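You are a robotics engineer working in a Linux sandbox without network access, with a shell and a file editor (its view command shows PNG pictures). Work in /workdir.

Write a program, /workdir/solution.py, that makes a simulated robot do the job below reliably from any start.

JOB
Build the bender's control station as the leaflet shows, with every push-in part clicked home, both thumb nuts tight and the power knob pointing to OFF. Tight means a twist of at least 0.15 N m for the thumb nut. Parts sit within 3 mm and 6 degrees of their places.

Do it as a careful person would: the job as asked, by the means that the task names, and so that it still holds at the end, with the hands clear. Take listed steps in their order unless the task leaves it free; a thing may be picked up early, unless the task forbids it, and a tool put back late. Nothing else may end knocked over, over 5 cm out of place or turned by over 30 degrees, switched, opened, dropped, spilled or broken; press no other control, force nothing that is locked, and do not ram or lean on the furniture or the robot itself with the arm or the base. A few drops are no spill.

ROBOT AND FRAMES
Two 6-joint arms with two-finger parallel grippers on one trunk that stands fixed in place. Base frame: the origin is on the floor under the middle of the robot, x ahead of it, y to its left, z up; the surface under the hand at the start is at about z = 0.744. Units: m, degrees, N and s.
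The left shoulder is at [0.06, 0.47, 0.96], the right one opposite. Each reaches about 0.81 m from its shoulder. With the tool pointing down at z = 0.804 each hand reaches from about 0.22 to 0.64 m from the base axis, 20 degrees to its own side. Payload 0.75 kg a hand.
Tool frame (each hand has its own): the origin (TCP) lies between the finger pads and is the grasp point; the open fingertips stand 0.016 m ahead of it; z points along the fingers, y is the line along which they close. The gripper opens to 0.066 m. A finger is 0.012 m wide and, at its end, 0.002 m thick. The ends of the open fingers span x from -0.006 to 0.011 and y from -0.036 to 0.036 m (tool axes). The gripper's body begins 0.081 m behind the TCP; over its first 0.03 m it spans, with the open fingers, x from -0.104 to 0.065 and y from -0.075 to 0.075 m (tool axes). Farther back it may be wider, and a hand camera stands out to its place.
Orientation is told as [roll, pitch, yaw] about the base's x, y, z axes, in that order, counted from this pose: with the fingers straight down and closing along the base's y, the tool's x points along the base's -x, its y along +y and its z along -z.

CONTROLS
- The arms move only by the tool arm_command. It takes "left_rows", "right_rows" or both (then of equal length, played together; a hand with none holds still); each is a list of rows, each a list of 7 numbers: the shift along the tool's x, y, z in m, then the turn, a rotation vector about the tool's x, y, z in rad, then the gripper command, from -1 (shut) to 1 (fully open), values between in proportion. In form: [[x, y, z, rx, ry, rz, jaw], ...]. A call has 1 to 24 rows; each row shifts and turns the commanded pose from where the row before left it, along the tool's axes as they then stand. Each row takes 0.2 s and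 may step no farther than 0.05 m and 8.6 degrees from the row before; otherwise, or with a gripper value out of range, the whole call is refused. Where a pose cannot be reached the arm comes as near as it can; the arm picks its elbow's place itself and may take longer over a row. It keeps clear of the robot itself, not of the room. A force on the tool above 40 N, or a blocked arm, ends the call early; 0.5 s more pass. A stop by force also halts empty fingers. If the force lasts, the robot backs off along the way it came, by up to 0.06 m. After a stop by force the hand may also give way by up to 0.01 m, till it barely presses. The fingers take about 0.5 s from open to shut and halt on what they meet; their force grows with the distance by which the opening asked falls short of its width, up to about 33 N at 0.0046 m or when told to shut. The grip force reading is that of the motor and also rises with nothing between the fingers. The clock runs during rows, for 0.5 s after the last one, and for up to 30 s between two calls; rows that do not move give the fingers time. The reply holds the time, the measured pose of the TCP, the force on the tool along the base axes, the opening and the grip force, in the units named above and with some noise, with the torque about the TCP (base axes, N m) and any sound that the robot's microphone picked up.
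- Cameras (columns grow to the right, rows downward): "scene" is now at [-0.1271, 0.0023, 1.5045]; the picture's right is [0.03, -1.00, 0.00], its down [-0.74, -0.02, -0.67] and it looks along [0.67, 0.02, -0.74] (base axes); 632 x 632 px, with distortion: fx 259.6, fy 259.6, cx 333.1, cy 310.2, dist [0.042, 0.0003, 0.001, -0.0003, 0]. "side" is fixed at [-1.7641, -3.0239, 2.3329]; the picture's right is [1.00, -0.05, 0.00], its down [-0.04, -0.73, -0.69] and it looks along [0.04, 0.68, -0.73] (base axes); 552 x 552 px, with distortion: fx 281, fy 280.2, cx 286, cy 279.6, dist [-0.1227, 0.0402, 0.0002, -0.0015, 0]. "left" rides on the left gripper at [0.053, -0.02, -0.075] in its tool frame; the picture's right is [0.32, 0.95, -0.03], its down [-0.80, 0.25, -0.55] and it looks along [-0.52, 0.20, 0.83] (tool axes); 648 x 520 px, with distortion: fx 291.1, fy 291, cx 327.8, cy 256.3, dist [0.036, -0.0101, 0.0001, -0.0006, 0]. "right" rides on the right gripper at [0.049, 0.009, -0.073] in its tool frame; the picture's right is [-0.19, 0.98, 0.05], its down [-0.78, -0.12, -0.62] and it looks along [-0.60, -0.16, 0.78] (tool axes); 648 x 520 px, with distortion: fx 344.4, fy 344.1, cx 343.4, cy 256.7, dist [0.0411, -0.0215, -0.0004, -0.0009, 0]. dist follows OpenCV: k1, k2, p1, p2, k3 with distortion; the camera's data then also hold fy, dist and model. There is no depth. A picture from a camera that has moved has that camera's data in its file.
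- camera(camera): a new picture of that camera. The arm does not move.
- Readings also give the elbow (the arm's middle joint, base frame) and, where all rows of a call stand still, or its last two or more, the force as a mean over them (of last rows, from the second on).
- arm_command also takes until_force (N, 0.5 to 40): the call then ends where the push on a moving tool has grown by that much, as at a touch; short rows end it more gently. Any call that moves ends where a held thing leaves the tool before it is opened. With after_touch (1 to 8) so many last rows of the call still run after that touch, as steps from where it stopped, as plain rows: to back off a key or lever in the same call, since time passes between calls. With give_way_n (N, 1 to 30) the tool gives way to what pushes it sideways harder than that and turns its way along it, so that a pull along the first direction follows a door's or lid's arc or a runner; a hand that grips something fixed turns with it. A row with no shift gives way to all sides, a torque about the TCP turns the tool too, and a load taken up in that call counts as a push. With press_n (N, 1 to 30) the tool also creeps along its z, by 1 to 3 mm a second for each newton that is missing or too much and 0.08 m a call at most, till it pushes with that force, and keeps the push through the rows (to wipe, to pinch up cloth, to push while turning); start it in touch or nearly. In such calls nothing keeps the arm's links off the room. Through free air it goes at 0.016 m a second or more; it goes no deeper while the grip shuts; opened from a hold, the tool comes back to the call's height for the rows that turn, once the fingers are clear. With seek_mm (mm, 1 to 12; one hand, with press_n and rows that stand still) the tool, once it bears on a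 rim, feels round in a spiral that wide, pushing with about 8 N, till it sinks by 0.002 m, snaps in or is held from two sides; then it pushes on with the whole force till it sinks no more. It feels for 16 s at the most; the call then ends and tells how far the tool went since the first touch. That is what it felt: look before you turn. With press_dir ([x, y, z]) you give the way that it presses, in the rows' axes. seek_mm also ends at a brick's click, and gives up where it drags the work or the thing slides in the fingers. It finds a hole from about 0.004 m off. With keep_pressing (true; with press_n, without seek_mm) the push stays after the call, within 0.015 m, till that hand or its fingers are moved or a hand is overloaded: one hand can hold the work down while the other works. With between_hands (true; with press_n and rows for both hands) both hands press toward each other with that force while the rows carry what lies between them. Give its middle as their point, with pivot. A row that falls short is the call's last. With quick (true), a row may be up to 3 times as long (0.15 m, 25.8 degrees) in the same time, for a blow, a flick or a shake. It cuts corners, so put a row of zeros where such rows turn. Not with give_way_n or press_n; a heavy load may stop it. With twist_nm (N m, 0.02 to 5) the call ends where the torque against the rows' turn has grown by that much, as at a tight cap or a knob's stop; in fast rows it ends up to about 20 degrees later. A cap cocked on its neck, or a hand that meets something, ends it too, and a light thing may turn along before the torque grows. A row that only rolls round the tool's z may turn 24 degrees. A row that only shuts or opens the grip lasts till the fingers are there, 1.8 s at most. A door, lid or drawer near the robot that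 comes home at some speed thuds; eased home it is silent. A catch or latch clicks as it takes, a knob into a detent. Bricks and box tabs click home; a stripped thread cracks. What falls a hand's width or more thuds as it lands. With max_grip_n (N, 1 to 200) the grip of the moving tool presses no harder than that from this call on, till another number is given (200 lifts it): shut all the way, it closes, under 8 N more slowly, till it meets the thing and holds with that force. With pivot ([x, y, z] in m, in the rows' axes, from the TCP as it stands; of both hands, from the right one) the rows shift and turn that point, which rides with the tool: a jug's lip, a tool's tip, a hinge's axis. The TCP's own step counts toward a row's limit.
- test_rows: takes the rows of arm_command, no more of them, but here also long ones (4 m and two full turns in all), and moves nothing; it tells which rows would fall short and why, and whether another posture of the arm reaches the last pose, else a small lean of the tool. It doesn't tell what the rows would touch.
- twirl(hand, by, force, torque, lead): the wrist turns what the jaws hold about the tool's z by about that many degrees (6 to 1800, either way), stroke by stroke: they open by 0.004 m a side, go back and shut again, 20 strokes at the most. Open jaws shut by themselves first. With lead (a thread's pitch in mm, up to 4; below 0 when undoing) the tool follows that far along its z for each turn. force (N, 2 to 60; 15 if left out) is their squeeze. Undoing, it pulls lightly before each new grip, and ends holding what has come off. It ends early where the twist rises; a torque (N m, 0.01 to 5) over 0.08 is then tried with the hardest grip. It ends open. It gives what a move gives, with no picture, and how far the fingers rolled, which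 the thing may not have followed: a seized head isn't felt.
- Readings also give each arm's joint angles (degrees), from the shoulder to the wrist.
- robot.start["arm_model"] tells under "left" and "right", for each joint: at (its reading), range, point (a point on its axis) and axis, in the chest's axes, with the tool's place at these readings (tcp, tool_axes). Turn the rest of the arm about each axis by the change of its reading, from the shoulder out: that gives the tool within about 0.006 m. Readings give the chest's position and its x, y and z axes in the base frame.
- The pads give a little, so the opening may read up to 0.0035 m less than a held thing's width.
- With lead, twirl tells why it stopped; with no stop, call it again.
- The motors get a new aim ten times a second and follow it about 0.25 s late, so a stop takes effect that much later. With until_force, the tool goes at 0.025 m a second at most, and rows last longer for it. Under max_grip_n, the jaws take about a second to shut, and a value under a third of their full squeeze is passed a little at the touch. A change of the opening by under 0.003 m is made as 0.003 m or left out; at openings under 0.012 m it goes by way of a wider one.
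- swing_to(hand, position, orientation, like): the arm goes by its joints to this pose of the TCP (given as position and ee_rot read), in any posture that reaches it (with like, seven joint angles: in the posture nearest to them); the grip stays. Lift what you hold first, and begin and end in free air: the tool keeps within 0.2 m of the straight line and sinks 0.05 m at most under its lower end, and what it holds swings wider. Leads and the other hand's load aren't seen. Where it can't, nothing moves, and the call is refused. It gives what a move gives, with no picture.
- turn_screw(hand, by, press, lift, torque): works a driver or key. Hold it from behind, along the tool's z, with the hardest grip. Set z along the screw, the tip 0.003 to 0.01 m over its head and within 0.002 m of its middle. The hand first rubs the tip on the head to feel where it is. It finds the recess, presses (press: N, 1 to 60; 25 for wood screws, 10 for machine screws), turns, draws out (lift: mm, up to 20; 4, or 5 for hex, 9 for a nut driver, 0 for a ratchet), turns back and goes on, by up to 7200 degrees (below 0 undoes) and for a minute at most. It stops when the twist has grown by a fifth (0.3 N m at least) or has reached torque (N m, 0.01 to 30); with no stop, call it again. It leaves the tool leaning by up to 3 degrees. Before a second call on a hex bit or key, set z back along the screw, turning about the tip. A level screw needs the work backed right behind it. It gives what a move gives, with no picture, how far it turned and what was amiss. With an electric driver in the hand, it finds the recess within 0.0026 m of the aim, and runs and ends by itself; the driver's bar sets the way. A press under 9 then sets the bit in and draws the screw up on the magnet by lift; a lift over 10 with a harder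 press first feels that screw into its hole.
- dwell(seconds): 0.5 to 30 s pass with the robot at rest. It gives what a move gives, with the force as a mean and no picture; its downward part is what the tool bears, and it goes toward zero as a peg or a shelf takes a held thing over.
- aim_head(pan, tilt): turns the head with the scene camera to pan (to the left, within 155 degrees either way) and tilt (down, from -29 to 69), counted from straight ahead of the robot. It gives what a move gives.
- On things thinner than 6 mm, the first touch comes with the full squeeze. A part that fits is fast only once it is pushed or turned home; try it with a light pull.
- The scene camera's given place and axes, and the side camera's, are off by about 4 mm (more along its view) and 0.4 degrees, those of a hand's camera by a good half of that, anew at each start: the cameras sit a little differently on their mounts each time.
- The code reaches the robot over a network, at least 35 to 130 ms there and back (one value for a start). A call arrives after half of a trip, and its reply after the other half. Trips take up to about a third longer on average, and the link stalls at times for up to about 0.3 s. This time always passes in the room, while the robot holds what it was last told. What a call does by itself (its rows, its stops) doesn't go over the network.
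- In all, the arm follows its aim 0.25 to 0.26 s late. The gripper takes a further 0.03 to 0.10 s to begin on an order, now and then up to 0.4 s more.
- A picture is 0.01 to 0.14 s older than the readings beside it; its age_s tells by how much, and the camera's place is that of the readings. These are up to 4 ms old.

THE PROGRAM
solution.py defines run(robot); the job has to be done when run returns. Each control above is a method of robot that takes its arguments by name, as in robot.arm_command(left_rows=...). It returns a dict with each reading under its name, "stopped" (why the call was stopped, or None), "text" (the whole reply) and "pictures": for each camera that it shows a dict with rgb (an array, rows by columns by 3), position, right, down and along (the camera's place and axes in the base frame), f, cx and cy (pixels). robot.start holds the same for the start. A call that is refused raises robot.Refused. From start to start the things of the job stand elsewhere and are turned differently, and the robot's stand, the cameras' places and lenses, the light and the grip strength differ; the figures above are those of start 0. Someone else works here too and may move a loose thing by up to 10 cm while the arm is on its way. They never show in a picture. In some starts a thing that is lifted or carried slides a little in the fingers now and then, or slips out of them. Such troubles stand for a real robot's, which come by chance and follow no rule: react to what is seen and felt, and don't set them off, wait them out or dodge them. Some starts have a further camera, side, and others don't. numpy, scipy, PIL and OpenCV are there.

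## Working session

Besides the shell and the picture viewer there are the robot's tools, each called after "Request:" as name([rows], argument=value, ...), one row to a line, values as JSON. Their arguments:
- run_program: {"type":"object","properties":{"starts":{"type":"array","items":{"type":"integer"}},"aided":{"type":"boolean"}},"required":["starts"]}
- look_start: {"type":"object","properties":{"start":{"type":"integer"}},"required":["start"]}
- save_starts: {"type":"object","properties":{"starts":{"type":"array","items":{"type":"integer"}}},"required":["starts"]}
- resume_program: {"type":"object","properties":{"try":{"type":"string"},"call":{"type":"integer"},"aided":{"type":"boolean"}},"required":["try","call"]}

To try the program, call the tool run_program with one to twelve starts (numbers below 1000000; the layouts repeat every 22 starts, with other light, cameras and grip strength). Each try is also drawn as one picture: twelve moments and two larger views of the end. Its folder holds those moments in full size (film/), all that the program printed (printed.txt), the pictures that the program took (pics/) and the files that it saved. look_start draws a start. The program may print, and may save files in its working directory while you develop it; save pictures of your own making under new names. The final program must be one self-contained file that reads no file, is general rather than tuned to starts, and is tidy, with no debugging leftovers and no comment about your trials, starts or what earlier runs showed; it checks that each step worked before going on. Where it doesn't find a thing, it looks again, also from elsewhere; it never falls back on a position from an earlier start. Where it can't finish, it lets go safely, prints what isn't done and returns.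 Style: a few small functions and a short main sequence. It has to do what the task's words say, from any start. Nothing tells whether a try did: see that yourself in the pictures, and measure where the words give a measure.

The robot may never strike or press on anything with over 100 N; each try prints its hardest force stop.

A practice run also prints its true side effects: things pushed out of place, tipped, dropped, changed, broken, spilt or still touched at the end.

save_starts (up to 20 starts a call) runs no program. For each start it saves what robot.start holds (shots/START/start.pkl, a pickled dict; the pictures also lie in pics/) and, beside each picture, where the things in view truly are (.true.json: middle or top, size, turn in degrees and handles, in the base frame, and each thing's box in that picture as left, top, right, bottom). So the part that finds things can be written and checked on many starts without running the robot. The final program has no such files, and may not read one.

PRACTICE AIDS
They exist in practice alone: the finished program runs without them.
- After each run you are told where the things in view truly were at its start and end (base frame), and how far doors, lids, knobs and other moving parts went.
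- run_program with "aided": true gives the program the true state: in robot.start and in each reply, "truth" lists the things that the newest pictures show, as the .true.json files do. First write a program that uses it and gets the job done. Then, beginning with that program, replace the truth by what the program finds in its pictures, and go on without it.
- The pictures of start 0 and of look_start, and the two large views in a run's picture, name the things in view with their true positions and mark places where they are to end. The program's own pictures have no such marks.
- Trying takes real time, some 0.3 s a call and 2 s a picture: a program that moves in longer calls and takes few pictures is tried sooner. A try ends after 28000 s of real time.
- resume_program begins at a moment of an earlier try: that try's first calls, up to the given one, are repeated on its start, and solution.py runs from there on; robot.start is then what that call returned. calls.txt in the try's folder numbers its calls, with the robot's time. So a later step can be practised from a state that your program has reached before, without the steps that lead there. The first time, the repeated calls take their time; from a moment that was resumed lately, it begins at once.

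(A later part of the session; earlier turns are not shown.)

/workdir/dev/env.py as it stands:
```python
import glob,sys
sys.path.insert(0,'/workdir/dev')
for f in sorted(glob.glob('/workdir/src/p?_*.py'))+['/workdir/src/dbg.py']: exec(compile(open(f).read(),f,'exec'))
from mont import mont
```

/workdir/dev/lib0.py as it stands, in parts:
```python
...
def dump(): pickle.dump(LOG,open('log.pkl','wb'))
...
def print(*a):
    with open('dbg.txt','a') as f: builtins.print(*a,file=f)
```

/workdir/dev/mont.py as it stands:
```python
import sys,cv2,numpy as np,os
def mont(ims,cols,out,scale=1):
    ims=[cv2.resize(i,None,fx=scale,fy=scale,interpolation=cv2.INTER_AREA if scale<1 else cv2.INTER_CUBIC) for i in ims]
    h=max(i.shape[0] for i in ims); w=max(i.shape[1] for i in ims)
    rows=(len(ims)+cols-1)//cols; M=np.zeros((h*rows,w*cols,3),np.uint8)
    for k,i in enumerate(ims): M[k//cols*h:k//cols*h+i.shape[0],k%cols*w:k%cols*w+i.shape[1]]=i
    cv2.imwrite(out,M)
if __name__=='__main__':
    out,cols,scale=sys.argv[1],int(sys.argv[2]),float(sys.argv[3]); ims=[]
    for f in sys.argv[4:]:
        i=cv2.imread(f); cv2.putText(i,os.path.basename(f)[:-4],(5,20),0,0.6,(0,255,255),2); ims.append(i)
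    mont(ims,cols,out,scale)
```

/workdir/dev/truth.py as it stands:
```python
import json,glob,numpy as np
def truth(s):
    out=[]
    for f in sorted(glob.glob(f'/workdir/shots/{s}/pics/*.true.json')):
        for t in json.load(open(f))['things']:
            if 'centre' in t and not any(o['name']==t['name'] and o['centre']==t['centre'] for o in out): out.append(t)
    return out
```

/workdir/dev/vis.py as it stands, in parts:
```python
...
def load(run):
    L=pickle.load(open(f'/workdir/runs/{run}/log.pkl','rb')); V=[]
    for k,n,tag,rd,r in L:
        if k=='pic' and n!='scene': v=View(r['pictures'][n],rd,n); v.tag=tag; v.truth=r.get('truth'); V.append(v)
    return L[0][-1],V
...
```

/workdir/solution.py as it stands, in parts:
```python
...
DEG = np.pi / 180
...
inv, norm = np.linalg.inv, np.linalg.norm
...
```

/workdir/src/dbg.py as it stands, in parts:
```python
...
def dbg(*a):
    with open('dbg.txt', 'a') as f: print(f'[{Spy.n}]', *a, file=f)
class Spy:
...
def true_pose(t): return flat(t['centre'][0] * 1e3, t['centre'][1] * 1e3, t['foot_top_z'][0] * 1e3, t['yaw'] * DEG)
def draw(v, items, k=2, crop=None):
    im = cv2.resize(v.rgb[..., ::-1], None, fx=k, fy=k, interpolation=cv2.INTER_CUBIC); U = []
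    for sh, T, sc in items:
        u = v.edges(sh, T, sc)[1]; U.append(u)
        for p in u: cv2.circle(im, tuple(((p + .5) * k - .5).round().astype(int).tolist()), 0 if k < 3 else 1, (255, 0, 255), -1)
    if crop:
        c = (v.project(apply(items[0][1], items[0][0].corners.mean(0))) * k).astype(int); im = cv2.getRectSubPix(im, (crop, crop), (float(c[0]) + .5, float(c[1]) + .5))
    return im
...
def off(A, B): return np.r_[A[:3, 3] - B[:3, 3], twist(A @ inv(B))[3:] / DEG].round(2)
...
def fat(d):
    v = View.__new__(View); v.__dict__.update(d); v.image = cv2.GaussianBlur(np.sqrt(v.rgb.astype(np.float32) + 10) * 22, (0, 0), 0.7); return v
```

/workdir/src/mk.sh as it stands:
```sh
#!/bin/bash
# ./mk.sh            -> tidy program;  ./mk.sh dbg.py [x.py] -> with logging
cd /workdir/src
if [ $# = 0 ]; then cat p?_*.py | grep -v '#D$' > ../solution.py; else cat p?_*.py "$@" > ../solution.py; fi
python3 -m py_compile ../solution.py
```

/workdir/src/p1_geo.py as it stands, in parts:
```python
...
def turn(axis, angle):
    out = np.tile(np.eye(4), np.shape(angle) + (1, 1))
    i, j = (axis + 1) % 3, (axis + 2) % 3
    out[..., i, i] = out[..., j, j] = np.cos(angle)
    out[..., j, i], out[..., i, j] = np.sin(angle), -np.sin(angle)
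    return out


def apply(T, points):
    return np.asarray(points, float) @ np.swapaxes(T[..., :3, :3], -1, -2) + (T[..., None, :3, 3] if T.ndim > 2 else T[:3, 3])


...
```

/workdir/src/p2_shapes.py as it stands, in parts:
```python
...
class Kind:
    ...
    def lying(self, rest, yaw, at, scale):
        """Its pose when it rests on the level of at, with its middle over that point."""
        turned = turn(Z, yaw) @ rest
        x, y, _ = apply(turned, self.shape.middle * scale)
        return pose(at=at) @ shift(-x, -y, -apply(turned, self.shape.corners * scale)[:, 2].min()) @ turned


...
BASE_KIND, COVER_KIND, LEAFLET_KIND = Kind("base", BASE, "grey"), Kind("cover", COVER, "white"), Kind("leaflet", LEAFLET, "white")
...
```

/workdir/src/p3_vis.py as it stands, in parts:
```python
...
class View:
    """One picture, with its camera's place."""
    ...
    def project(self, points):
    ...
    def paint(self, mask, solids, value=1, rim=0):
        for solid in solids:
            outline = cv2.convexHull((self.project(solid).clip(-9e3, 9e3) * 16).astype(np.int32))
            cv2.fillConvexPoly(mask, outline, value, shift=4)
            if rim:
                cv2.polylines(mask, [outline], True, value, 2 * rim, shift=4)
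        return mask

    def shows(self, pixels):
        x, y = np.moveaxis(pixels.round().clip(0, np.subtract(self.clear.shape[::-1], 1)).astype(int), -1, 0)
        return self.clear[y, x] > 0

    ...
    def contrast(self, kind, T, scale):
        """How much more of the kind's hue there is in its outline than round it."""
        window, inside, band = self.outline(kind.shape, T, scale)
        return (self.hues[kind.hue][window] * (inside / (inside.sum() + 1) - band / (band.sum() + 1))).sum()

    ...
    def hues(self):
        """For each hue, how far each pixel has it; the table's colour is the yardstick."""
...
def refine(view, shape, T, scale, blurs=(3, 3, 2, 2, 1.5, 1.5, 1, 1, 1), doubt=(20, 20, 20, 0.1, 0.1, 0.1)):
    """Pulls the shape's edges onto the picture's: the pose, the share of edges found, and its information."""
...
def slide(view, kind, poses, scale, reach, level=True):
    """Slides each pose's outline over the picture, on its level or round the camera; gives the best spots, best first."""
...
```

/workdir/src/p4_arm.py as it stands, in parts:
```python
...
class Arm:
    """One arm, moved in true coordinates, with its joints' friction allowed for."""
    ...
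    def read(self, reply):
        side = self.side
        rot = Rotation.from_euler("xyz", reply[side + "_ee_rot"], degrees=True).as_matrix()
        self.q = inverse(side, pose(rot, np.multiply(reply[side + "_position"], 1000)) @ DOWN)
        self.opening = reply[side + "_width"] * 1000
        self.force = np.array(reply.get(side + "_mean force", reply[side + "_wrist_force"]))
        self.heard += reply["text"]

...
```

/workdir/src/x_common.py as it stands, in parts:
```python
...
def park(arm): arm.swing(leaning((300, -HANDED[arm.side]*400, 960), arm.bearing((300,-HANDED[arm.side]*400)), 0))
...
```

View /workdir/v/a.png

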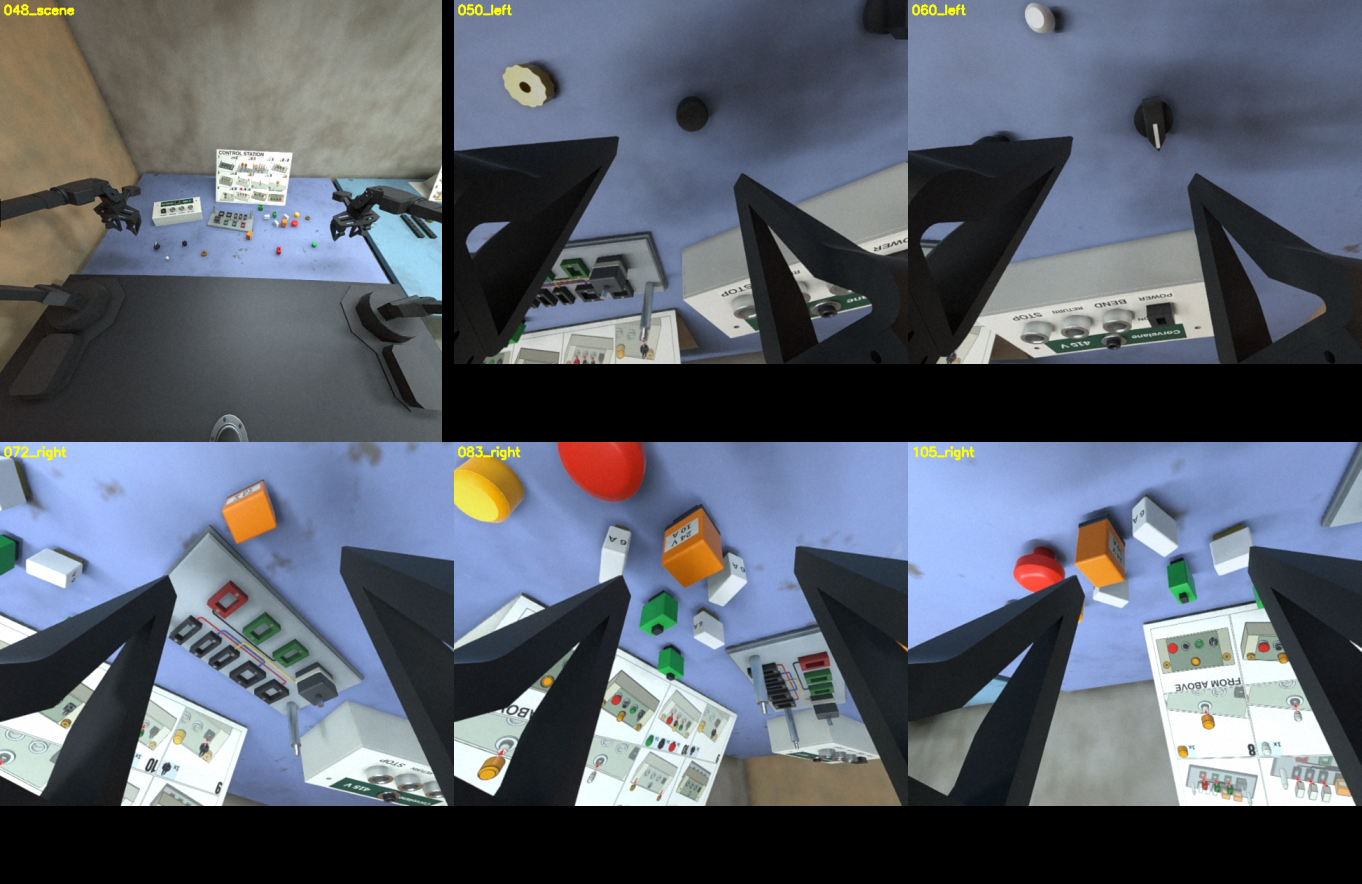

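```bash
cd /workdir/src; cat > x1.py <<'EOF'
def run(robot):
    robot = Spy(robot)
    for s in ('left','right'): park(Arm(robot, s))
    r = robot.aim_head(pan=0, tilt=46); dbg(list(r['pictures']))
    if 'scene' not in r['pictures']: r = robot.camera(camera='scene')
    pickle.dump((r['pictures']['scene'], robot.truth), open('scene.pkl','wb'))
EOF
./mk.sh dbg.py x_common.py x1.py
```

```text
(no output)
```

Request:
run_program(starts=[45,46,47,48,49,50,51,53,54,55], aided=true)

```text
start 45: the program ran to its end; ended at 8 s after 4 calls; force stops 0; side effects: none; picture: runs/028_start45/film.png
truly, at the start (base frame, m): control station base middle [0.448, 0.147, 0.78], turned -79.0 degrees; control station cover middle [0.508, 0.462, 0.778], turned -87.0 degrees; plug-in relay middle [0.552, -0.142, 0.763], turned -60.0 degrees; plug-in relay middle [0.623, -0.101, 0.763], turned -89.0 degrees; fuse carrier middle [0.533, -0.055, 0.757], turned -53.0 degrees; fuse carrier middle [0.415, -0.032, 0.757], turned 108.0 degrees; fuse carrier middle [0.703, -0.219, 0.757], turned 5.0 degrees; green contact block middle [0.572, -0.086, 0.761], turned 105.0 degrees; green contact block middle [0.638, -0.184, 0.761], turned 35.0 degrees; red contact block middle [0.372, -0.07, 0.761], turned -106.0 degrees; green button cap middle [0.47, -0.203, 0.752], turned -64.0 degrees; black button cap middle [0.518, -0.111, 0.752], turned -89.0 degrees; stop button cap middle [0.435, -0.095, 0.757], turned -64.0 degrees; power knob middle [0.57, 0.009, 0.756], turned -100.0 degrees; pilot bulb middle [0.374, 0.375, 0.752], turned -71.0 degrees; lamp lens middle [0.249, 0.48, 0.753], turned -86.0 degrees
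truly, at the end (base frame, m): control station base middle [0.448, 0.147, 0.78], turned -79.0 degrees; control station cover middle [0.508, 0.462, 0.778], turned -87.0 degrees; plug-in relay middle [0.552, -0.142, 0.763], turned -60.0 degrees; plug-in relay middle [0.623, -0.101, 0.763], turned -89.0 degrees; fuse carrier middle [0.533, -0.055, 0.757], turned -53.0 degrees; fuse carrier middle [0.415, -0.032, 0.757], turned 108.0 degrees; fuse carrier middle [0.703, -0.219, 0.757], turned 5.0 degrees; green contact block middle [0.572, -0.086, 0.761], turned 105.0 degrees; green contact block middle [0.638, -0.184, 0.761], turned 35.0 degrees; red contact block middle [0.372, -0.07, 0.761], turned -106.0 degrees; green button cap middle [0.47, -0.203, 0.752], turned -64.0 degrees; black button cap middle [0.518, -0.111, 0.752], turned -89.0 degrees; stop button cap middle [0.435, -0.095, 0.757], turned -64.0 degrees; power knob middle [0.57, 0.009, 0.756], turned -100.0 degrees; pilot bulb middle [0.374, 0.375, 0.752], turned -71.0 degrees; lamp lens middle [0.249, 0.48, 0.753], turned -86.0 degrees

start 46: the program ran to its end; ended at 8 s after 4 calls; force stops 0; side effects: none; picture: runs/028_start46/film.png
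truly, at the start (base frame, m): control station base middle [0.515, -0.081, 0.784], turned -113.0 degrees; control station cover middle [0.707, 0.172, 0.783], turned -99.0 degrees; plug-in relay middle [0.436, -0.454, 0.768], turned -175.0 degrees; plug-in relay middle [0.427, -0.327, 0.768], turned -9.0 degrees; fuse carrier middle [0.361, -0.117, 0.762], turned 59.0 degrees; fuse carrier middle [0.534, -0.37, 0.762], turned -94.0 degrees; fuse carrier middle [0.459, -0.387, 0.762], turned -94.0 degrees; green contact block middle [0.37, -0.289, 0.765], turned 71.0 degrees; green contact block middle [0.64, -0.305, 0.765], turned -41.0 degrees; red contact block middle [0.46, -0.271, 0.765], turned -105.0 degrees; green button cap middle [0.353, -0.422, 0.757], turned -118.0 degrees; black button cap middle [0.434, -0.495, 0.757], turned -113.0 degrees; stop button cap middle [0.571, -0.323, 0.762], turned -55.0 degrees; power knob middle [0.538, -0.432, 0.761], turned -75.0 degrees; pilot bulb middle [0.529, 0.138, 0.756], turned -88.0 degrees; lamp lens middle [0.467, 0.276, 0.758], turned -89.0 degrees
truly, at the end (base frame, m): control station base middle [0.515, -0.081, 0.784], turned -113.0 degrees; control station cover middle [0.707, 0.172, 0.783], turned -99.0 degrees; plug-in relay middle [0.436, -0.454, 0.768], turned -175.0 degrees; plug-in relay middle [0.427, -0.327, 0.768], turned -9.0 degrees; fuse carrier middle [0.361, -0.117, 0.762], turned 59.0 degrees; fuse carrier middle [0.534, -0.37, 0.762], turned -94.0 degrees; fuse carrier middle [0.459, -0.387, 0.762], turned -94.0 degrees; green contact block middle [0.37, -0.289, 0.765], turned 71.0 degrees; green contact block middle [0.64, -0.305, 0.765], turned -41.0 degrees; red contact block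 middle [0.46, -0.271, 0.765], turned -105.0 degrees; green button cap middle [0.353, -0.422, 0.757], turned -118.0 degrees; black button cap middle [0.434, -0.495, 0.757], turned -113.0 degrees; stop button cap middle [0.571, -0.323, 0.762], turned -55.0 degrees; power knob middle [0.538, -0.432, 0.761], turned -75.0 degrees; pilot bulb middle [0.529, 0.138, 0.756], turned -88.0 degrees; lamp lens middle [0.467, 0.276, 0.758], turned -89.0 degrees

start 47: the program ran to its end; ended at 8 s after 4 calls; force stops 0; side effects: none; picture: runs/028_start47/film.png
truly, at the start (base frame, m): control station base middle [0.526, 0.007, 0.78], turned -73.0 degrees; control station cover middle [0.602, 0.304, 0.779], turned -112.0 degrees; plug-in relay middle [0.56, -0.178, 0.764], turned -109.0 degrees; plug-in relay middle [0.513, -0.287, 0.764], turned 24.0 degrees; fuse carrier middle [0.608, -0.273, 0.758], turned 175.0 degrees; fuse carrier middle [0.6, -0.224, 0.758], turned -107.0 degrees; fuse carrier middle [0.66, -0.251, 0.758], turned 179.0 degrees; green contact block middle [0.338, -0.122, 0.762], turned -113.0 degrees; green contact block middle [0.379, -0.208, 0.762], turned -102.0 degrees; red contact block middle [0.396, -0.316, 0.762], turned -81.0 degrees; green button cap middle [0.403, 0.331, 0.753], turned -88.0 degrees; black button cap middle [0.464, 0.248, 0.753], turned -90.0 degrees; stop button cap middle [0.596, -0.37, 0.758], turned -118.0 degrees; power knob middle [0.635, -0.181, 0.757], turned -80.0 degrees; pilot bulb middle [0.515, -0.359, 0.753], turned -80.0 degrees; lamp lens middle [0.393, -0.14, 0.754], turned -99.0 degrees
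truly, at the end (base frame, m): control station base middle [0.526, 0.007, 0.78], turned -73.0 degrees; control station cover middle [0.602, 0.304, 0.779], turned -112.0 degrees; plug-in relay middle [0.56, -0.178, 0.764], turned -109.0 degrees; plug-in relay middle [0.513, -0.287, 0.764], turned 24.0 degrees; fuse carrier middle [0.608, -0.273, 0.758], turned 175.0 degrees; fuse carrier middle [0.6, -0.224, 0.758], turned -107.0 degrees; fuse carrier middle [0.66, -0.251, 0.758], turned 179.0 degrees; green contact block middle [0.338, -0.122, 0.762], turned -113.0 degrees; green contact block middle [0.379, -0.208, 0.762], turned -102.0 degrees; red contact block middle [0.396, -0.316, 0.762], turned -81.0 degrees; green button cap middle [0.403, 0.331, 0.753], turned -88.0 degrees; black button cap middle [0.464, 0.248, 0.753], turned -90.0 degrees; stop button cap middle [0.596, -0.37, 0.758], turned -118.0 degrees; power knob middle [0.635, -0.181, 0.757], turned -80.0 degrees; pilot bulb middle [0.515, -0.359, 0.753], turned -80.0 degrees; lamp lens middle [0.393, -0.14, 0.754], turned -99.0 degrees

start 48: the program ran to its end; ended at 7 s after 4 calls; force stops 0; side effects: none; picture: runs/028_start48/film.png
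truly, at the start (base frame, m): control station base middle [0.472, 0.18, 0.785], turned -69.0 degrees; control station cover middle [0.583, 0.371, 0.784], turned -83.0 degrees; plug-in relay middle [0.673, 0.155, 0.769], turned -97.0 degrees; plug-in relay middle [0.636, 0.01, 0.769], turned -80.0 degrees; fuse carrier middle [0.539, -0.038, 0.763], turned -98.0 degrees; fuse carrier middle [0.382, 0.313, 0.763], turned 66.0 degrees; fuse carrier middle [0.45, 0.516, 0.763], turned 146.0 degrees; green contact block middle [0.389, -0.105, 0.766], turned -57.0 degrees; green contact block middle [0.477, -0.099, 0.766], turned -72.0 degrees; red contact block middle [0.391, -0.012, 0.766], turned -95.0 degrees; green button cap middle [0.493, -0.138, 0.758], turned -30.0 degrees; black button cap middle [0.715, -0.189, 0.758], turned -85.0 degrees; stop button cap middle [0.459, -0.215, 0.763], turned -98.0 degrees; power knob middle [0.593, -0.115, 0.762], turned -56.0 degrees; pilot bulb middle [0.667, -0.067, 0.758], turned -64.0 degrees; lamp lens middle [0.624, -0.066, 0.759], turned -89.0 degrees
truly, at the end (base frame, m): control station base middle [0.472, 0.18, 0.785], turned -69.0 degrees; control station cover middle [0.583, 0.371, 0.784], turned -83.0 degrees; plug-in relay middle [0.673, 0.155, 0.769], turned -97.0 degrees; plug-in relay middle [0.636, 0.01, 0.769], turned -80.0 degrees; fuse carrier middle [0.539, -0.038, 0.763], turned -98.0 degrees; fuse carrier middle [0.382, 0.313, 0.763], turned 66.0 degrees; fuse carrier middle [0.45, 0.516, 0.763], turned 146.0 degrees; green contact block middle [0.389, -0.105, 0.766], turned -57.0 degrees; green contact block middle [0.477, -0.099, 0.766], turned -72.0 degrees; red contact block middle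 [0.391, -0.012, 0.766], turned -95.0 degrees; green button cap middle [0.493, -0.138, 0.758], turned -30.0 degrees; black button cap middle [0.715, -0.189, 0.758], turned -85.0 degrees; stop button cap middle [0.459, -0.215, 0.763], turned -98.0 degrees; power knob middle [0.593, -0.115, 0.762], turned -56.0 degrees; pilot bulb middle [0.667, -0.067, 0.758], turned -64.0 degrees; lamp lens middle [0.624, -0.066, 0.759], turned -89.0 degrees

start 49: the program ran to its end; ended at 7 s after 4 calls; force stops 0; side effects: none; picture: runs/028_start49/film.png
truly, at the start (base frame, m): control station base middle [0.574, -0.019, 0.769], turned -105.0 degrees; control station cover middle [0.629, 0.256, 0.768], turned -104.0 degrees; plug-in relay middle [0.595, -0.188, 0.754], turned -102.0 degrees; plug-in relay middle [0.395, -0.238, 0.754], turned 6.0 degrees; fuse carrier middle [0.443, -0.258, 0.749], turned -52.0 degrees; fuse carrier middle [0.356, -0.073, 0.749], turned 71.0 degrees; fuse carrier middle [0.419, 0.326, 0.749], turned -115.0 degrees; green contact block middle [0.529, -0.243, 0.752], turned 70.0 degrees; green contact block middle [0.697, -0.296, 0.752], turned -113.0 degrees; red contact block middle [0.584, -0.29, 0.752], turned -170.0 degrees; green button cap middle [0.389, -0.369, 0.744], turned -110.0 degrees; black button cap middle [0.54, -0.332, 0.744], turned -124.0 degrees; stop button cap middle [0.64, -0.352, 0.749], turned -138.0 degrees; power knob middle [0.484, -0.305, 0.748], turned -89.0 degrees; pilot bulb middle [0.411, 0.378, 0.744], turned -124.0 degrees; lamp lens middle [0.521, -0.173, 0.745], turned -115.0 degrees
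truly, at the end (base frame, m): control station base middle [0.574, -0.019, 0.769], turned -105.0 degrees; control station cover middle [0.629, 0.256, 0.768], turned -104.0 degrees; plug-in relay middle [0.595, -0.188, 0.754], turned -102.0 degrees; plug-in relay middle [0.395, -0.238, 0.754], turned 6.0 degrees; fuse carrier middle [0.443, -0.258, 0.749], turned -52.0 degrees; fuse carrier middle [0.356, -0.073, 0.749], turned 71.0 degrees; fuse carrier middle [0.419, 0.326, 0.749], turned -115.0 degrees; green contact block middle [0.529, -0.243, 0.752], turned 70.0 degrees; green contact block middle [0.697, -0.296, 0.752], turned -113.0 degrees; red contact block middle [0.584, -0.29, 0.752], turned -170.0 degrees; green button cap middle [0.389, -0.369, 0.744], turned -110.0 degrees; black button cap middle [0.54, -0.332, 0.744], turned -124.0 degrees; stop button cap middle [0.64, -0.352, 0.749], turned -138.0 degrees; power knob middle [0.484, -0.305, 0.748], turned -89.0 degrees; pilot bulb middle [0.411, 0.378, 0.744], turned -124.0 degrees; lamp lens middle [0.521, -0.173, 0.745], turned -115.0 degrees

start 50: the program ran to its end; ended at 7 s after 4 calls; force stops 0; side effects: none; picture: runs/028_start50/film.png
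truly, at the start (base frame, m): control station base middle [0.455, -0.076, 0.785], turned -108.0 degrees; control station cover middle [0.666, 0.202, 0.784], turned -97.0 degrees; plug-in relay middle [0.619, -0.266, 0.771], turned -136.0 degrees; plug-in relay middle [0.428, -0.289, 0.771], turned 130.0 degrees; fuse carrier middle [0.497, 0.289, 0.765], turned -46.0 degrees; fuse carrier middle [0.494, -0.3, 0.765], turned -122.0 degrees; fuse carrier middle [0.366, -0.267, 0.765], turned 122.0 degrees; green contact block middle [0.481, -0.343, 0.768], turned 78.0 degrees; green contact block middle [0.616, -0.36, 0.768], turned 140.0 degrees; red contact block middle [0.563, -0.225, 0.768], turned -81.0 degrees; green button cap middle [0.255, -0.426, 0.761], turned -77.0 degrees; black button cap middle [0.543, -0.474, 0.761], turned -78.0 degrees; stop button cap middle [0.622, -0.416, 0.765], turned -69.0 degrees; power knob middle [0.525, -0.392, 0.764], turned -107.0 degrees; pilot bulb middle [0.418, 0.114, 0.76], turned -88.0 degrees; lamp lens middle [0.514, -0.26, 0.761], turned -66.0 degrees
truly, at the end (base frame, m): control station base middle [0.455, -0.076, 0.785], turned -108.0 degrees; control station cover middle [0.666, 0.202, 0.784], turned -97.0 degrees; plug-in relay middle [0.619, -0.266, 0.771], turned -136.0 degrees; plug-in relay middle [0.428, -0.289, 0.771], turned 130.0 degrees; fuse carrier middle [0.497, 0.289, 0.765], turned -46.0 degrees; fuse carrier middle [0.494, -0.3, 0.765], turned -122.0 degrees; fuse carrier middle [0.366, -0.267, 0.765], turned 122.0 degrees; green contact block middle [0.481, -0.343, 0.768], turned 78.0 degrees; green contact block middle [0.616, -0.36, 0.768], turned 140.0 degrees; red contact block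 middle [0.563, -0.225, 0.768], turned -81.0 degrees; green button cap middle [0.255, -0.426, 0.761], turned -77.0 degrees; black button cap middle [0.543, -0.474, 0.761], turned -78.0 degrees; stop button cap middle [0.622, -0.416, 0.765], turned -69.0 degrees; power knob middle [0.525, -0.392, 0.764], turned -107.0 degrees; pilot bulb middle [0.418, 0.114, 0.76], turned -88.0 degrees; lamp lens middle [0.514, -0.26, 0.761], turned -66.0 degrees

start 51: the program ran to its end; ended at 7 s after 4 calls; force stops 0; side effects: none; picture: runs/028_start51/film.png
truly, at the start (base frame, m): control station base middle [0.473, -0.016, 0.77], turned -52.0 degrees; control station cover middle [0.613, 0.245, 0.768], turned -80.0 degrees; plug-in relay middle [0.284, -0.174, 0.755], turned -158.0 degrees; plug-in relay middle [0.346, -0.202, 0.755], turned -41.0 degrees; fuse carrier middle [0.317, -0.342, 0.75], turned -19.0 degrees; fuse carrier middle [0.432, -0.344, 0.75], turned -28.0 degrees; fuse carrier middle [0.564, -0.32, 0.75], turned -72.0 degrees; green contact block middle [0.597, -0.215, 0.752], turned -1.0 degrees; green contact block middle [0.545, -0.436, 0.752], turned 73.0 degrees; red contact block middle [0.54, -0.27, 0.752], turned -129.0 degrees; green button cap middle [0.396, -0.431, 0.745], turned -140.0 degrees; black button cap middle [0.485, -0.266, 0.745], turned -126.0 degrees; stop button cap middle [0.473, -0.202, 0.75], turned -123.0 degrees; power knob middle [0.664, -0.264, 0.749], turned -106.0 degrees; pilot bulb middle [0.485, 0.286, 0.744], turned -116.0 degrees; lamp lens middle [0.473, 0.328, 0.746], turned -131.0 degrees
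truly, at the end (base frame, m): control station base middle [0.473, -0.016, 0.77], turned -52.0 degrees; control station cover middle [0.613, 0.245, 0.768], turned -80.0 degrees; plug-in relay middle [0.284, -0.174, 0.755], turned -158.0 degrees; plug-in relay middle [0.346, -0.202, 0.755], turned -41.0 degrees; fuse carrier middle [0.317, -0.342, 0.75], turned -19.0 degrees; fuse carrier middle [0.432, -0.344, 0.75], turned -28.0 degrees; fuse carrier middle [0.564, -0.32, 0.75], turned -72.0 degrees; green contact block middle [0.597, -0.215, 0.752], turned -1.0 degrees; green contact block middle [0.545, -0.436, 0.752], turned 73.0 degrees; red contact block middle [0.54, -0.27, 0.752], turned -129.0 degrees; green button cap middle [0.396, -0.431, 0.745], turned -140.0 degrees; black button cap middle [0.485, -0.266, 0.745], turned -126.0 degrees; stop button cap middle [0.473, -0.202, 0.75], turned -123.0 degrees; power knob middle [0.664, -0.264, 0.749], turned -106.0 degrees; pilot bulb middle [0.485, 0.286, 0.744], turned -116.0 degrees; lamp lens middle [0.473, 0.328, 0.746], turned -131.0 degrees

start 53: the program ran to its end; ended at 7 s after 4 calls; force stops 0; side effects: none; picture: runs/028_start53/film.png
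truly, at the start (base frame, m): control station base middle [0.561, 0.054, 0.783], turned -73.0 degrees; control station cover middle [0.645, 0.352, 0.782], turned -77.0 degrees; plug-in relay middle [0.609, -0.097, 0.768], turned -85.0 degrees; plug-in relay middle [0.488, -0.1, 0.768], turned 159.0 degrees; fuse carrier middle [0.336, -0.03, 0.763], turned 107.0 degrees; fuse carrier middle [0.681, -0.195, 0.763], turned -38.0 degrees; fuse carrier middle [0.527, -0.23, 0.763], turned -122.0 degrees; green contact block middle [0.52, -0.152, 0.766], turned 113.0 degrees; green contact block middle [0.559, -0.115, 0.766], turned -65.0 degrees; red contact block middle [0.404, -0.201, 0.766], turned -133.0 degrees; green button cap middle [0.43, 0.3, 0.758], turned -69.0 degrees; black button cap middle [0.477, -0.265, 0.758], turned -119.0 degrees; stop button cap middle [0.698, -0.352, 0.763], turned -85.0 degrees; power knob middle [0.6, -0.238, 0.762], turned -137.0 degrees; pilot bulb middle [0.394, 0.347, 0.757], turned -93.0 degrees; lamp lens middle [0.345, 0.116, 0.759], turned -90.0 degrees
truly, at the end (base frame, m): control station base middle [0.561, 0.054, 0.783], turned -73.0 degrees; control station cover middle [0.645, 0.352, 0.782], turned -77.0 degrees; plug-in relay middle [0.609, -0.097, 0.768], turned -85.0 degrees; plug-in relay middle [0.488, -0.1, 0.768], turned 159.0 degrees; fuse carrier middle [0.336, -0.03, 0.763], turned 107.0 degrees; fuse carrier middle [0.681, -0.195, 0.763], turned -38.0 degrees; fuse carrier middle [0.527, -0.23, 0.763], turned -122.0 degrees; green contact block middle [0.52, -0.152, 0.766], turned 113.0 degrees; green contact block middle [0.559, -0.115, 0.766], turned -65.0 degrees; red contact block middle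 [0.404, -0.201, 0.766], turned -133.0 degrees; green button cap middle [0.43, 0.3, 0.758], turned -69.0 degrees; black button cap middle [0.477, -0.265, 0.758], turned -119.0 degrees; stop button cap middle [0.698, -0.352, 0.763], turned -85.0 degrees; power knob middle [0.6, -0.238, 0.762], turned -137.0 degrees; pilot bulb middle [0.394, 0.347, 0.757], turned -93.0 degrees; lamp lens middle [0.345, 0.116, 0.759], turned -90.0 degrees

start 54: the program ran to its end; ended at 7 s after 4 calls; force stops 0; side effects: none; picture: runs/028_start54/film.png
truly, at the start (base frame, m): control station base middle [0.493, 0.076, 0.78], turned -85.0 degrees; control station cover middle [0.64, 0.391, 0.779], turned -72.0 degrees; plug-in relay middle [0.376, -0.153, 0.765], turned 172.0 degrees; plug-in relay middle [0.344, -0.075, 0.765], turned 20.0 degrees; fuse carrier middle [0.371, 0.027, 0.76], turned -82.0 degrees; fuse carrier middle [0.537, -0.116, 0.76], turned -61.0 degrees; fuse carrier middle [0.631, -0.114, 0.76], turned -24.0 degrees; green contact block middle [0.61, -0.02, 0.763], turned -10.0 degrees; green contact block middle [0.574, -0.251, 0.763], turned 90.0 degrees; red contact block middle [0.455, -0.126, 0.763], turned -33.0 degrees; green button cap middle [0.426, -0.232, 0.756], turned -76.0 degrees; black button cap middle [0.534, -0.191, 0.756], turned -106.0 degrees; stop button cap middle [0.646, -0.213, 0.76], turned -104.0 degrees; power knob middle [0.657, -0.301, 0.759], turned -60.0 degrees; pilot bulb middle [0.447, 0.266, 0.755], turned -88.0 degrees; lamp lens middle [0.438, 0.351, 0.756], turned -86.0 degrees
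truly, at the end (base frame, m): control station base middle [0.493, 0.076, 0.78], turned -85.0 degrees; control station cover middle [0.64, 0.391, 0.779], turned -72.0 degrees; plug-in relay middle [0.376, -0.153, 0.765], turned 172.0 degrees; plug-in relay middle [0.344, -0.075, 0.765], turned 20.0 degrees; fuse carrier middle [0.371, 0.027, 0.76], turned -82.0 degrees; fuse carrier middle [0.537, -0.116, 0.76], turned -61.0 degrees; fuse carrier middle [0.631, -0.114, 0.76], turned -24.0 degrees; green contact block middle [0.61, -0.02, 0.763], turned -10.0 degrees; green contact block middle [0.574, -0.251, 0.763], turned 90.0 degrees; red contact block middle [0.455, -0.126, 0.763], turned -33.0 degrees; green button cap middle [0.426, -0.232, 0.756], turned -76.0 degrees; black button cap middle [0.534, -0.191, 0.756], turned -106.0 degrees; stop button cap middle [0.646, -0.213, 0.76], turned -104.0 degrees; power knob middle [0.657, -0.301, 0.759], turned -60.0 degrees; pilot bulb middle [0.447, 0.266, 0.755], turned -88.0 degrees; lamp lens middle [0.438, 0.351, 0.756], turned -86.0 degrees

start 55: the program ran to its end; ended at 7 s after 4 calls; force stops 0; side effects: none; picture: runs/028_start55/film.png
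truly, at the start (base frame, m): control station base middle [0.512, 0.067, 0.784], turned -71.0 degrees; control station cover middle [0.556, 0.345, 0.783], turned -103.0 degrees; plug-in relay middle [0.53, -0.239, 0.77], turned -162.0 degrees; plug-in relay middle [0.39, -0.078, 0.77], turned -5.0 degrees; fuse carrier middle [0.629, -0.178, 0.764], turned 157.0 degrees; fuse carrier middle [0.439, 0.358, 0.764], turned 167.0 degrees; fuse carrier middle [0.557, -0.115, 0.764], turned 53.0 degrees; green contact block middle [0.514, -0.149, 0.767], turned 107.0 degrees; green contact block middle [0.57, -0.174, 0.767], turned 101.0 degrees; red contact block middle [0.39, -0.177, 0.767], turned -77.0 degrees; green button cap middle [0.547, -0.359, 0.76], turned -112.0 degrees; black button cap middle [0.352, 0.421, 0.76], turned -75.0 degrees; stop button cap middle [0.614, -0.336, 0.764], turned -105.0 degrees; power knob middle [0.489, -0.263, 0.764], turned -138.0 degrees; pilot bulb middle [0.506, -0.11, 0.759], turned -56.0 degrees; lamp lens middle [0.384, 0.271, 0.761], turned -42.0 degrees
truly, at the end (base frame, m): control station base middle [0.512, 0.067, 0.784], turned -71.0 degrees; control station cover middle [0.556, 0.345, 0.783], turned -103.0 degrees; plug-in relay middle [0.53, -0.239, 0.77], turned -162.0 degrees; plug-in relay middle [0.39, -0.078, 0.77], turned -5.0 degrees; fuse carrier middle [0.629, -0.178, 0.764], turned 157.0 degrees; fuse carrier middle [0.439, 0.358, 0.764], turned 167.0 degrees; fuse carrier middle [0.557, -0.115, 0.764], turned 53.0 degrees; green contact block middle [0.514, -0.149, 0.767], turned 107.0 degrees; green contact block middle [0.57, -0.174, 0.767], turned 101.0 degrees; red contact block middle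 [0.39, -0.177, 0.767], turned -77.0 degrees; green button cap middle [0.547, -0.359, 0.76], turned -112.0 degrees; black button cap middle [0.352, 0.421, 0.76], turned -75.0 degrees; stop button cap middle [0.614, -0.336, 0.764], turned -105.0 degrees; power knob middle [0.489, -0.263, 0.764], turned -138.0 degrees; pilot bulb middle [0.506, -0.11, 0.759], turned -56.0 degrees; lamp lens middle [0.384, 0.271, 0.761], turned -42.0 degrees
```

```bash
cd /workdir/runs; cat 028_start45/dbg.txt
```

```text
[3] []
```

```bash
cd /workdir/dev; cat > t2.py <<'EOF'
exec(open('/workdir/dev/env.py').read())
ims=[]
for f in sorted(glob.glob('/workdir/runs/028_*/scene.pkl'))[:10:2]:
    p,tr=pickle.load(open(f,'rb')); v=View(p)
    u=v.project([(950,600,1000),(200,600,744),(200,-600,744)]); x0,y0=u.min(0).astype(int).clip(0); x1,y1=u.max(0).astype(int)
    c=lambda im: cv2.resize(im[y0:y1,x0:x1],(480,230))
    h=v.hues
    ims+=[c(v.rgb[...,::-1]),c(np.uint8(255*np.dstack([h['dark'],h['green'],h['warm']]))),c(np.uint8(255*np.dstack([h['grey'],h['white'],h['white']])))]
mont(ims,3,'/workdir/v/a.png')
EOF
OMP_NUM_THREADS=1 python3 t2.py
```

```text
(no output)
```

View /workdir/v/a.png

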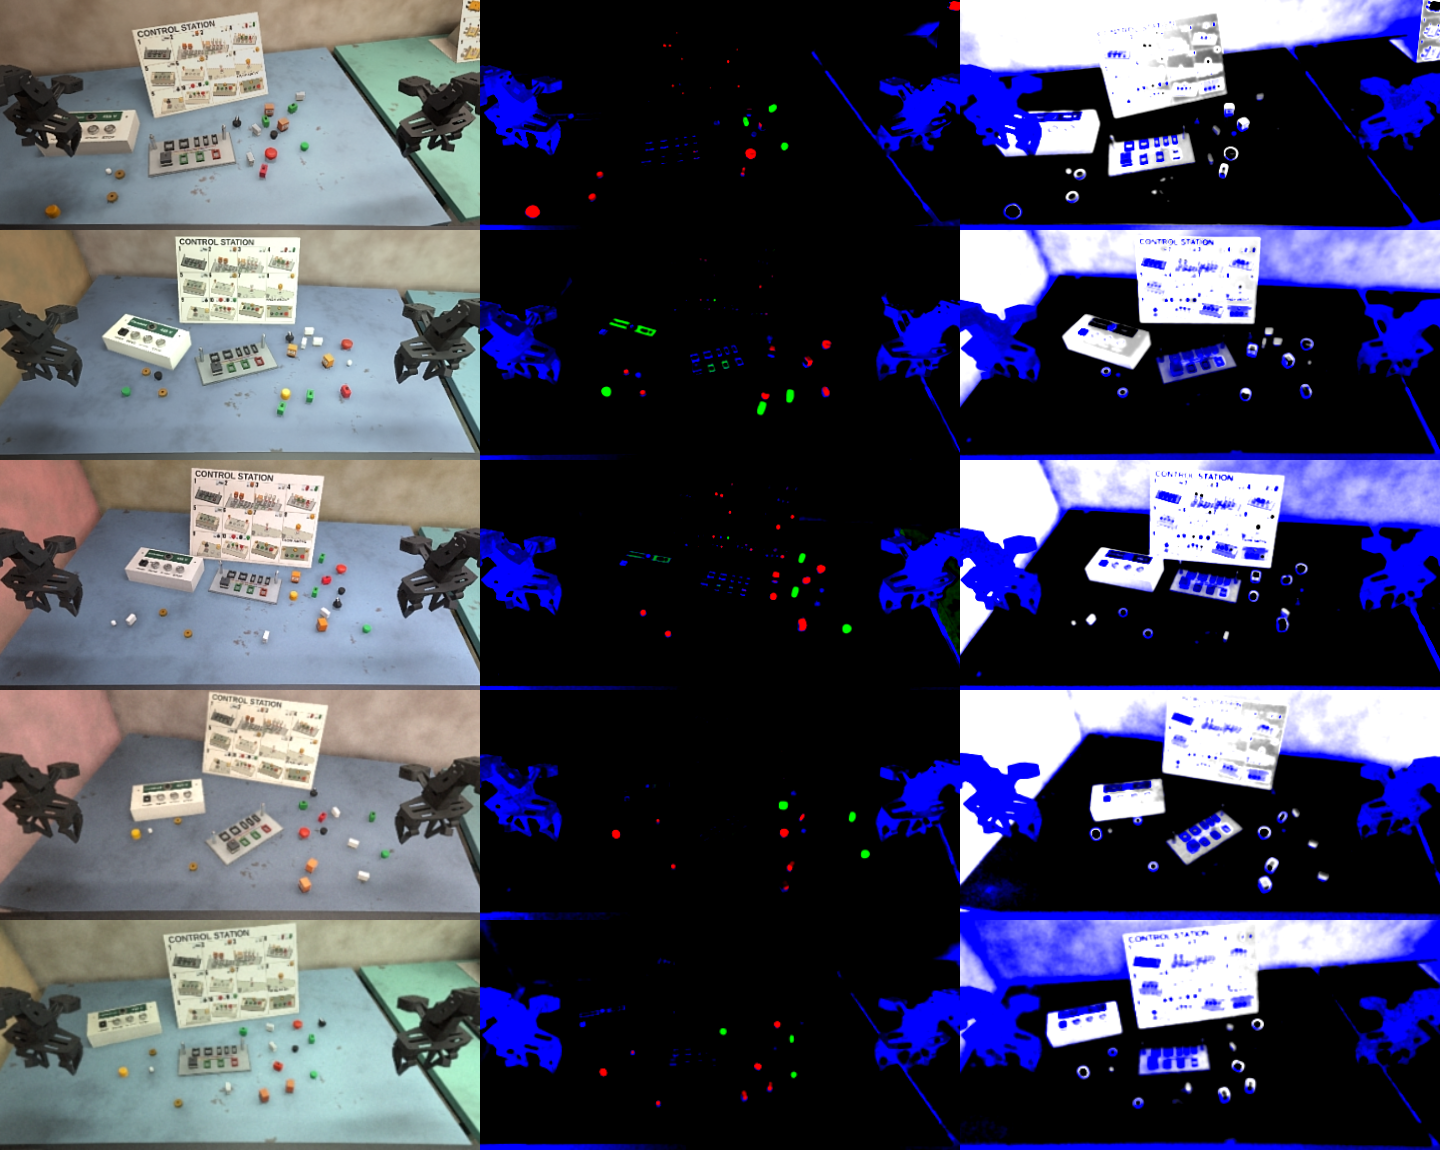

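```bash
cd /workdir/dev; cat > t1.py <<'EOF'
exec(open('/workdir/dev/env.py').read())
from truth import truth
def find_big(view, kind, table, scale):
    yaws = np.arange(-120, -59, 7.5) if kind is LEAFLET_KIND else np.arange(-180, 0, 12)
    grid = np.array([(x, y, table + kind.shape.middle[2]/2) for x in range(260, 900, 20) for y in range(-500, 560, 20)])
    pixels = view.project(grid); grid, pixels = grid[view.shows(pixels)], pixels[view.shows(pixels)].astype(int)
    dense = cv2.GaussianBlur(view.hues[kind.hue] * view.clear, (0, 0), 6)[pixels[:, 1], pixels[:, 0]]
    poses = []
    for _ in range(14):
        at = grid[dense.argmax()]; dense[norm(grid - at, axis=1) < 110] = -1
        poses += [kind.lying(np.eye(4), yaw * DEG, (*at[:2], table), scale) for yaw in yaws]
    poses = slide(view, kind, poses, scale, 28)[:6]
    fits = []
    for size in (scale*.94, scale, scale*1.06):
        ps = slide(view, kind, [T @ turn(Z, d * DEG) for T in poses for d in (-4, 0, 4)], size, 6)[:3]
        fits += [(*refine(view, kind.shape, T, size, (2, 1.5, 1, 1), (20, 20, .01, 1e-4, 1e-4, .1))[:2], size) for T in ps]
    return max([(s + .5*view.contrast(kind, T, size), s, size, T) for T, s, size in fits], key=lambda r: r[0])
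ims=[]
V=[(s,fat(pickle.load(open(f'/workdir/runs/011_start{s}/D.pkl','rb'))[3])) for s in (0,8)]+[(int(f.split('start')[1][:2])%22,View(pickle.load(open(f,'rb'))[0])) for f in sorted(glob.glob('/workdir/runs/028_*/scene.pkl'))]
for s,v in V:
    items=[]; t0=time.time(); c=v.clear.copy(); o=''
    for k in (LEAFLET_KIND,COVER_KIND,BASE_KIND):
        tot,sc,size,T=find_big(v,k,744,1.); items.append((k.shape,T,size)); v.paint(v.clear,[apply(T,x*size) for x in k.shape.solids],0)
        t=[true_pose(t) for t in truth(abs(s)) if 'station '+k.name in t['name']]
        o+=f"{k.name} {tot:.2f} {sc:.2f} {size:.2f} {off(T,t[0] if t else np.eye(4))[[0,1,5]].round()} | "
    print(s,o,'%.1fs'%(time.time()-t0))
    v.clear=c; u=(v.project((600,80,800))*2).astype(int); ims.append(draw(v,items,2)[u[1]-200:u[1]+130,u[0]-280:u[0]+200])
mont(ims,4,'/workdir/v/a.png',.75)
EOF
OMP_NUM_THREADS=1 python3 t1.py
```

```text
0 leaflet 0.98 0.74 1.00 [683. -83. -94.] | cover 1.15 0.79 1.06 [ 5. 20.  0.] | base 1.14 0.75 0.94 [222.   9.  15.] |  2.1s
8 leaflet 0.99 0.78 0.94 [681. 168. -91.] | cover 1.15 0.74 1.00 [ 3. -3. -0.] | base 1.18 0.74 0.94 [ 2.  1. -0.] |  2.3s
1 leaflet 0.96 0.75 1.00 [659. 103. -72.] | cover 0.93 0.65 1.06 [-4.  3. -0.] | base 1.21 0.80 1.06 [-6.  5.  0.] |  2.4s
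2 leaflet 0.87 0.69 0.94 [ 749. -229. -102.] | cover 1.14 0.80 1.06 [ 5. -7. -1.] | base 1.20 0.77 1.06 [ 5. -6.  0.] |  2.4s
3 leaflet 1.20 0.94 1.06 [725.  15. -91.] | cover 1.16 0.80 1.06 [-1. 10.  0.] | base 1.06 0.79 1.06 [ 1. 11.  0.] |  2.4s
4 leaflet 0.90 0.86 1.00 [762. 145. -69.] | cover 0.39 0.19 1.06 [-210. -803.  -83.] | base 0.75 0.75 1.06 [8. 8. 0.] |  2.5s
5 leaflet 0.94 0.75 1.06 [680. -39. -98.] | cover 1.15 0.79 0.94 [-12.  -4.  -0.] | base 1.14 0.80 0.94 [-10.  -1.   1.] |  2.4s
6 leaflet 0.72 0.56 0.94 [ 775. -151. -105.] | cover 1.07 0.67 1.00 [9. 5. 1.] | base 1.15 0.72 0.94 [7. 2. 0.] |  2.5s
7 leaflet 0.89 0.70 0.94 [ 748.  -28. -104.] | cover 1.11 0.75 0.94 [-1.  2. -1.] | base 1.09 0.73 0.94 [-1.  5. -0.] |  2.3s
9 leaflet 1.03 0.86 1.06 [765. -50. -98.] | cover 1.16 0.78 1.00 [3. 2. 1.] | base 1.09 0.76 1.00 [5. 1. 1.] |  2.2s
10 leaflet 0.88 0.67 1.00 [681.  23. -79.] | cover 1.14 0.77 0.94 [-2. 10. -0.] | base 1.15 0.75 0.94 [0. 9. 1.] |  2.4s
11 leaflet 0.92 0.70 1.06 [697.  -1. -89.] | cover 1.05 0.76 0.94 [12. -2.  0.] | base 1.08 0.75 0.94 [11. -6.  1.] |  2.4s
```

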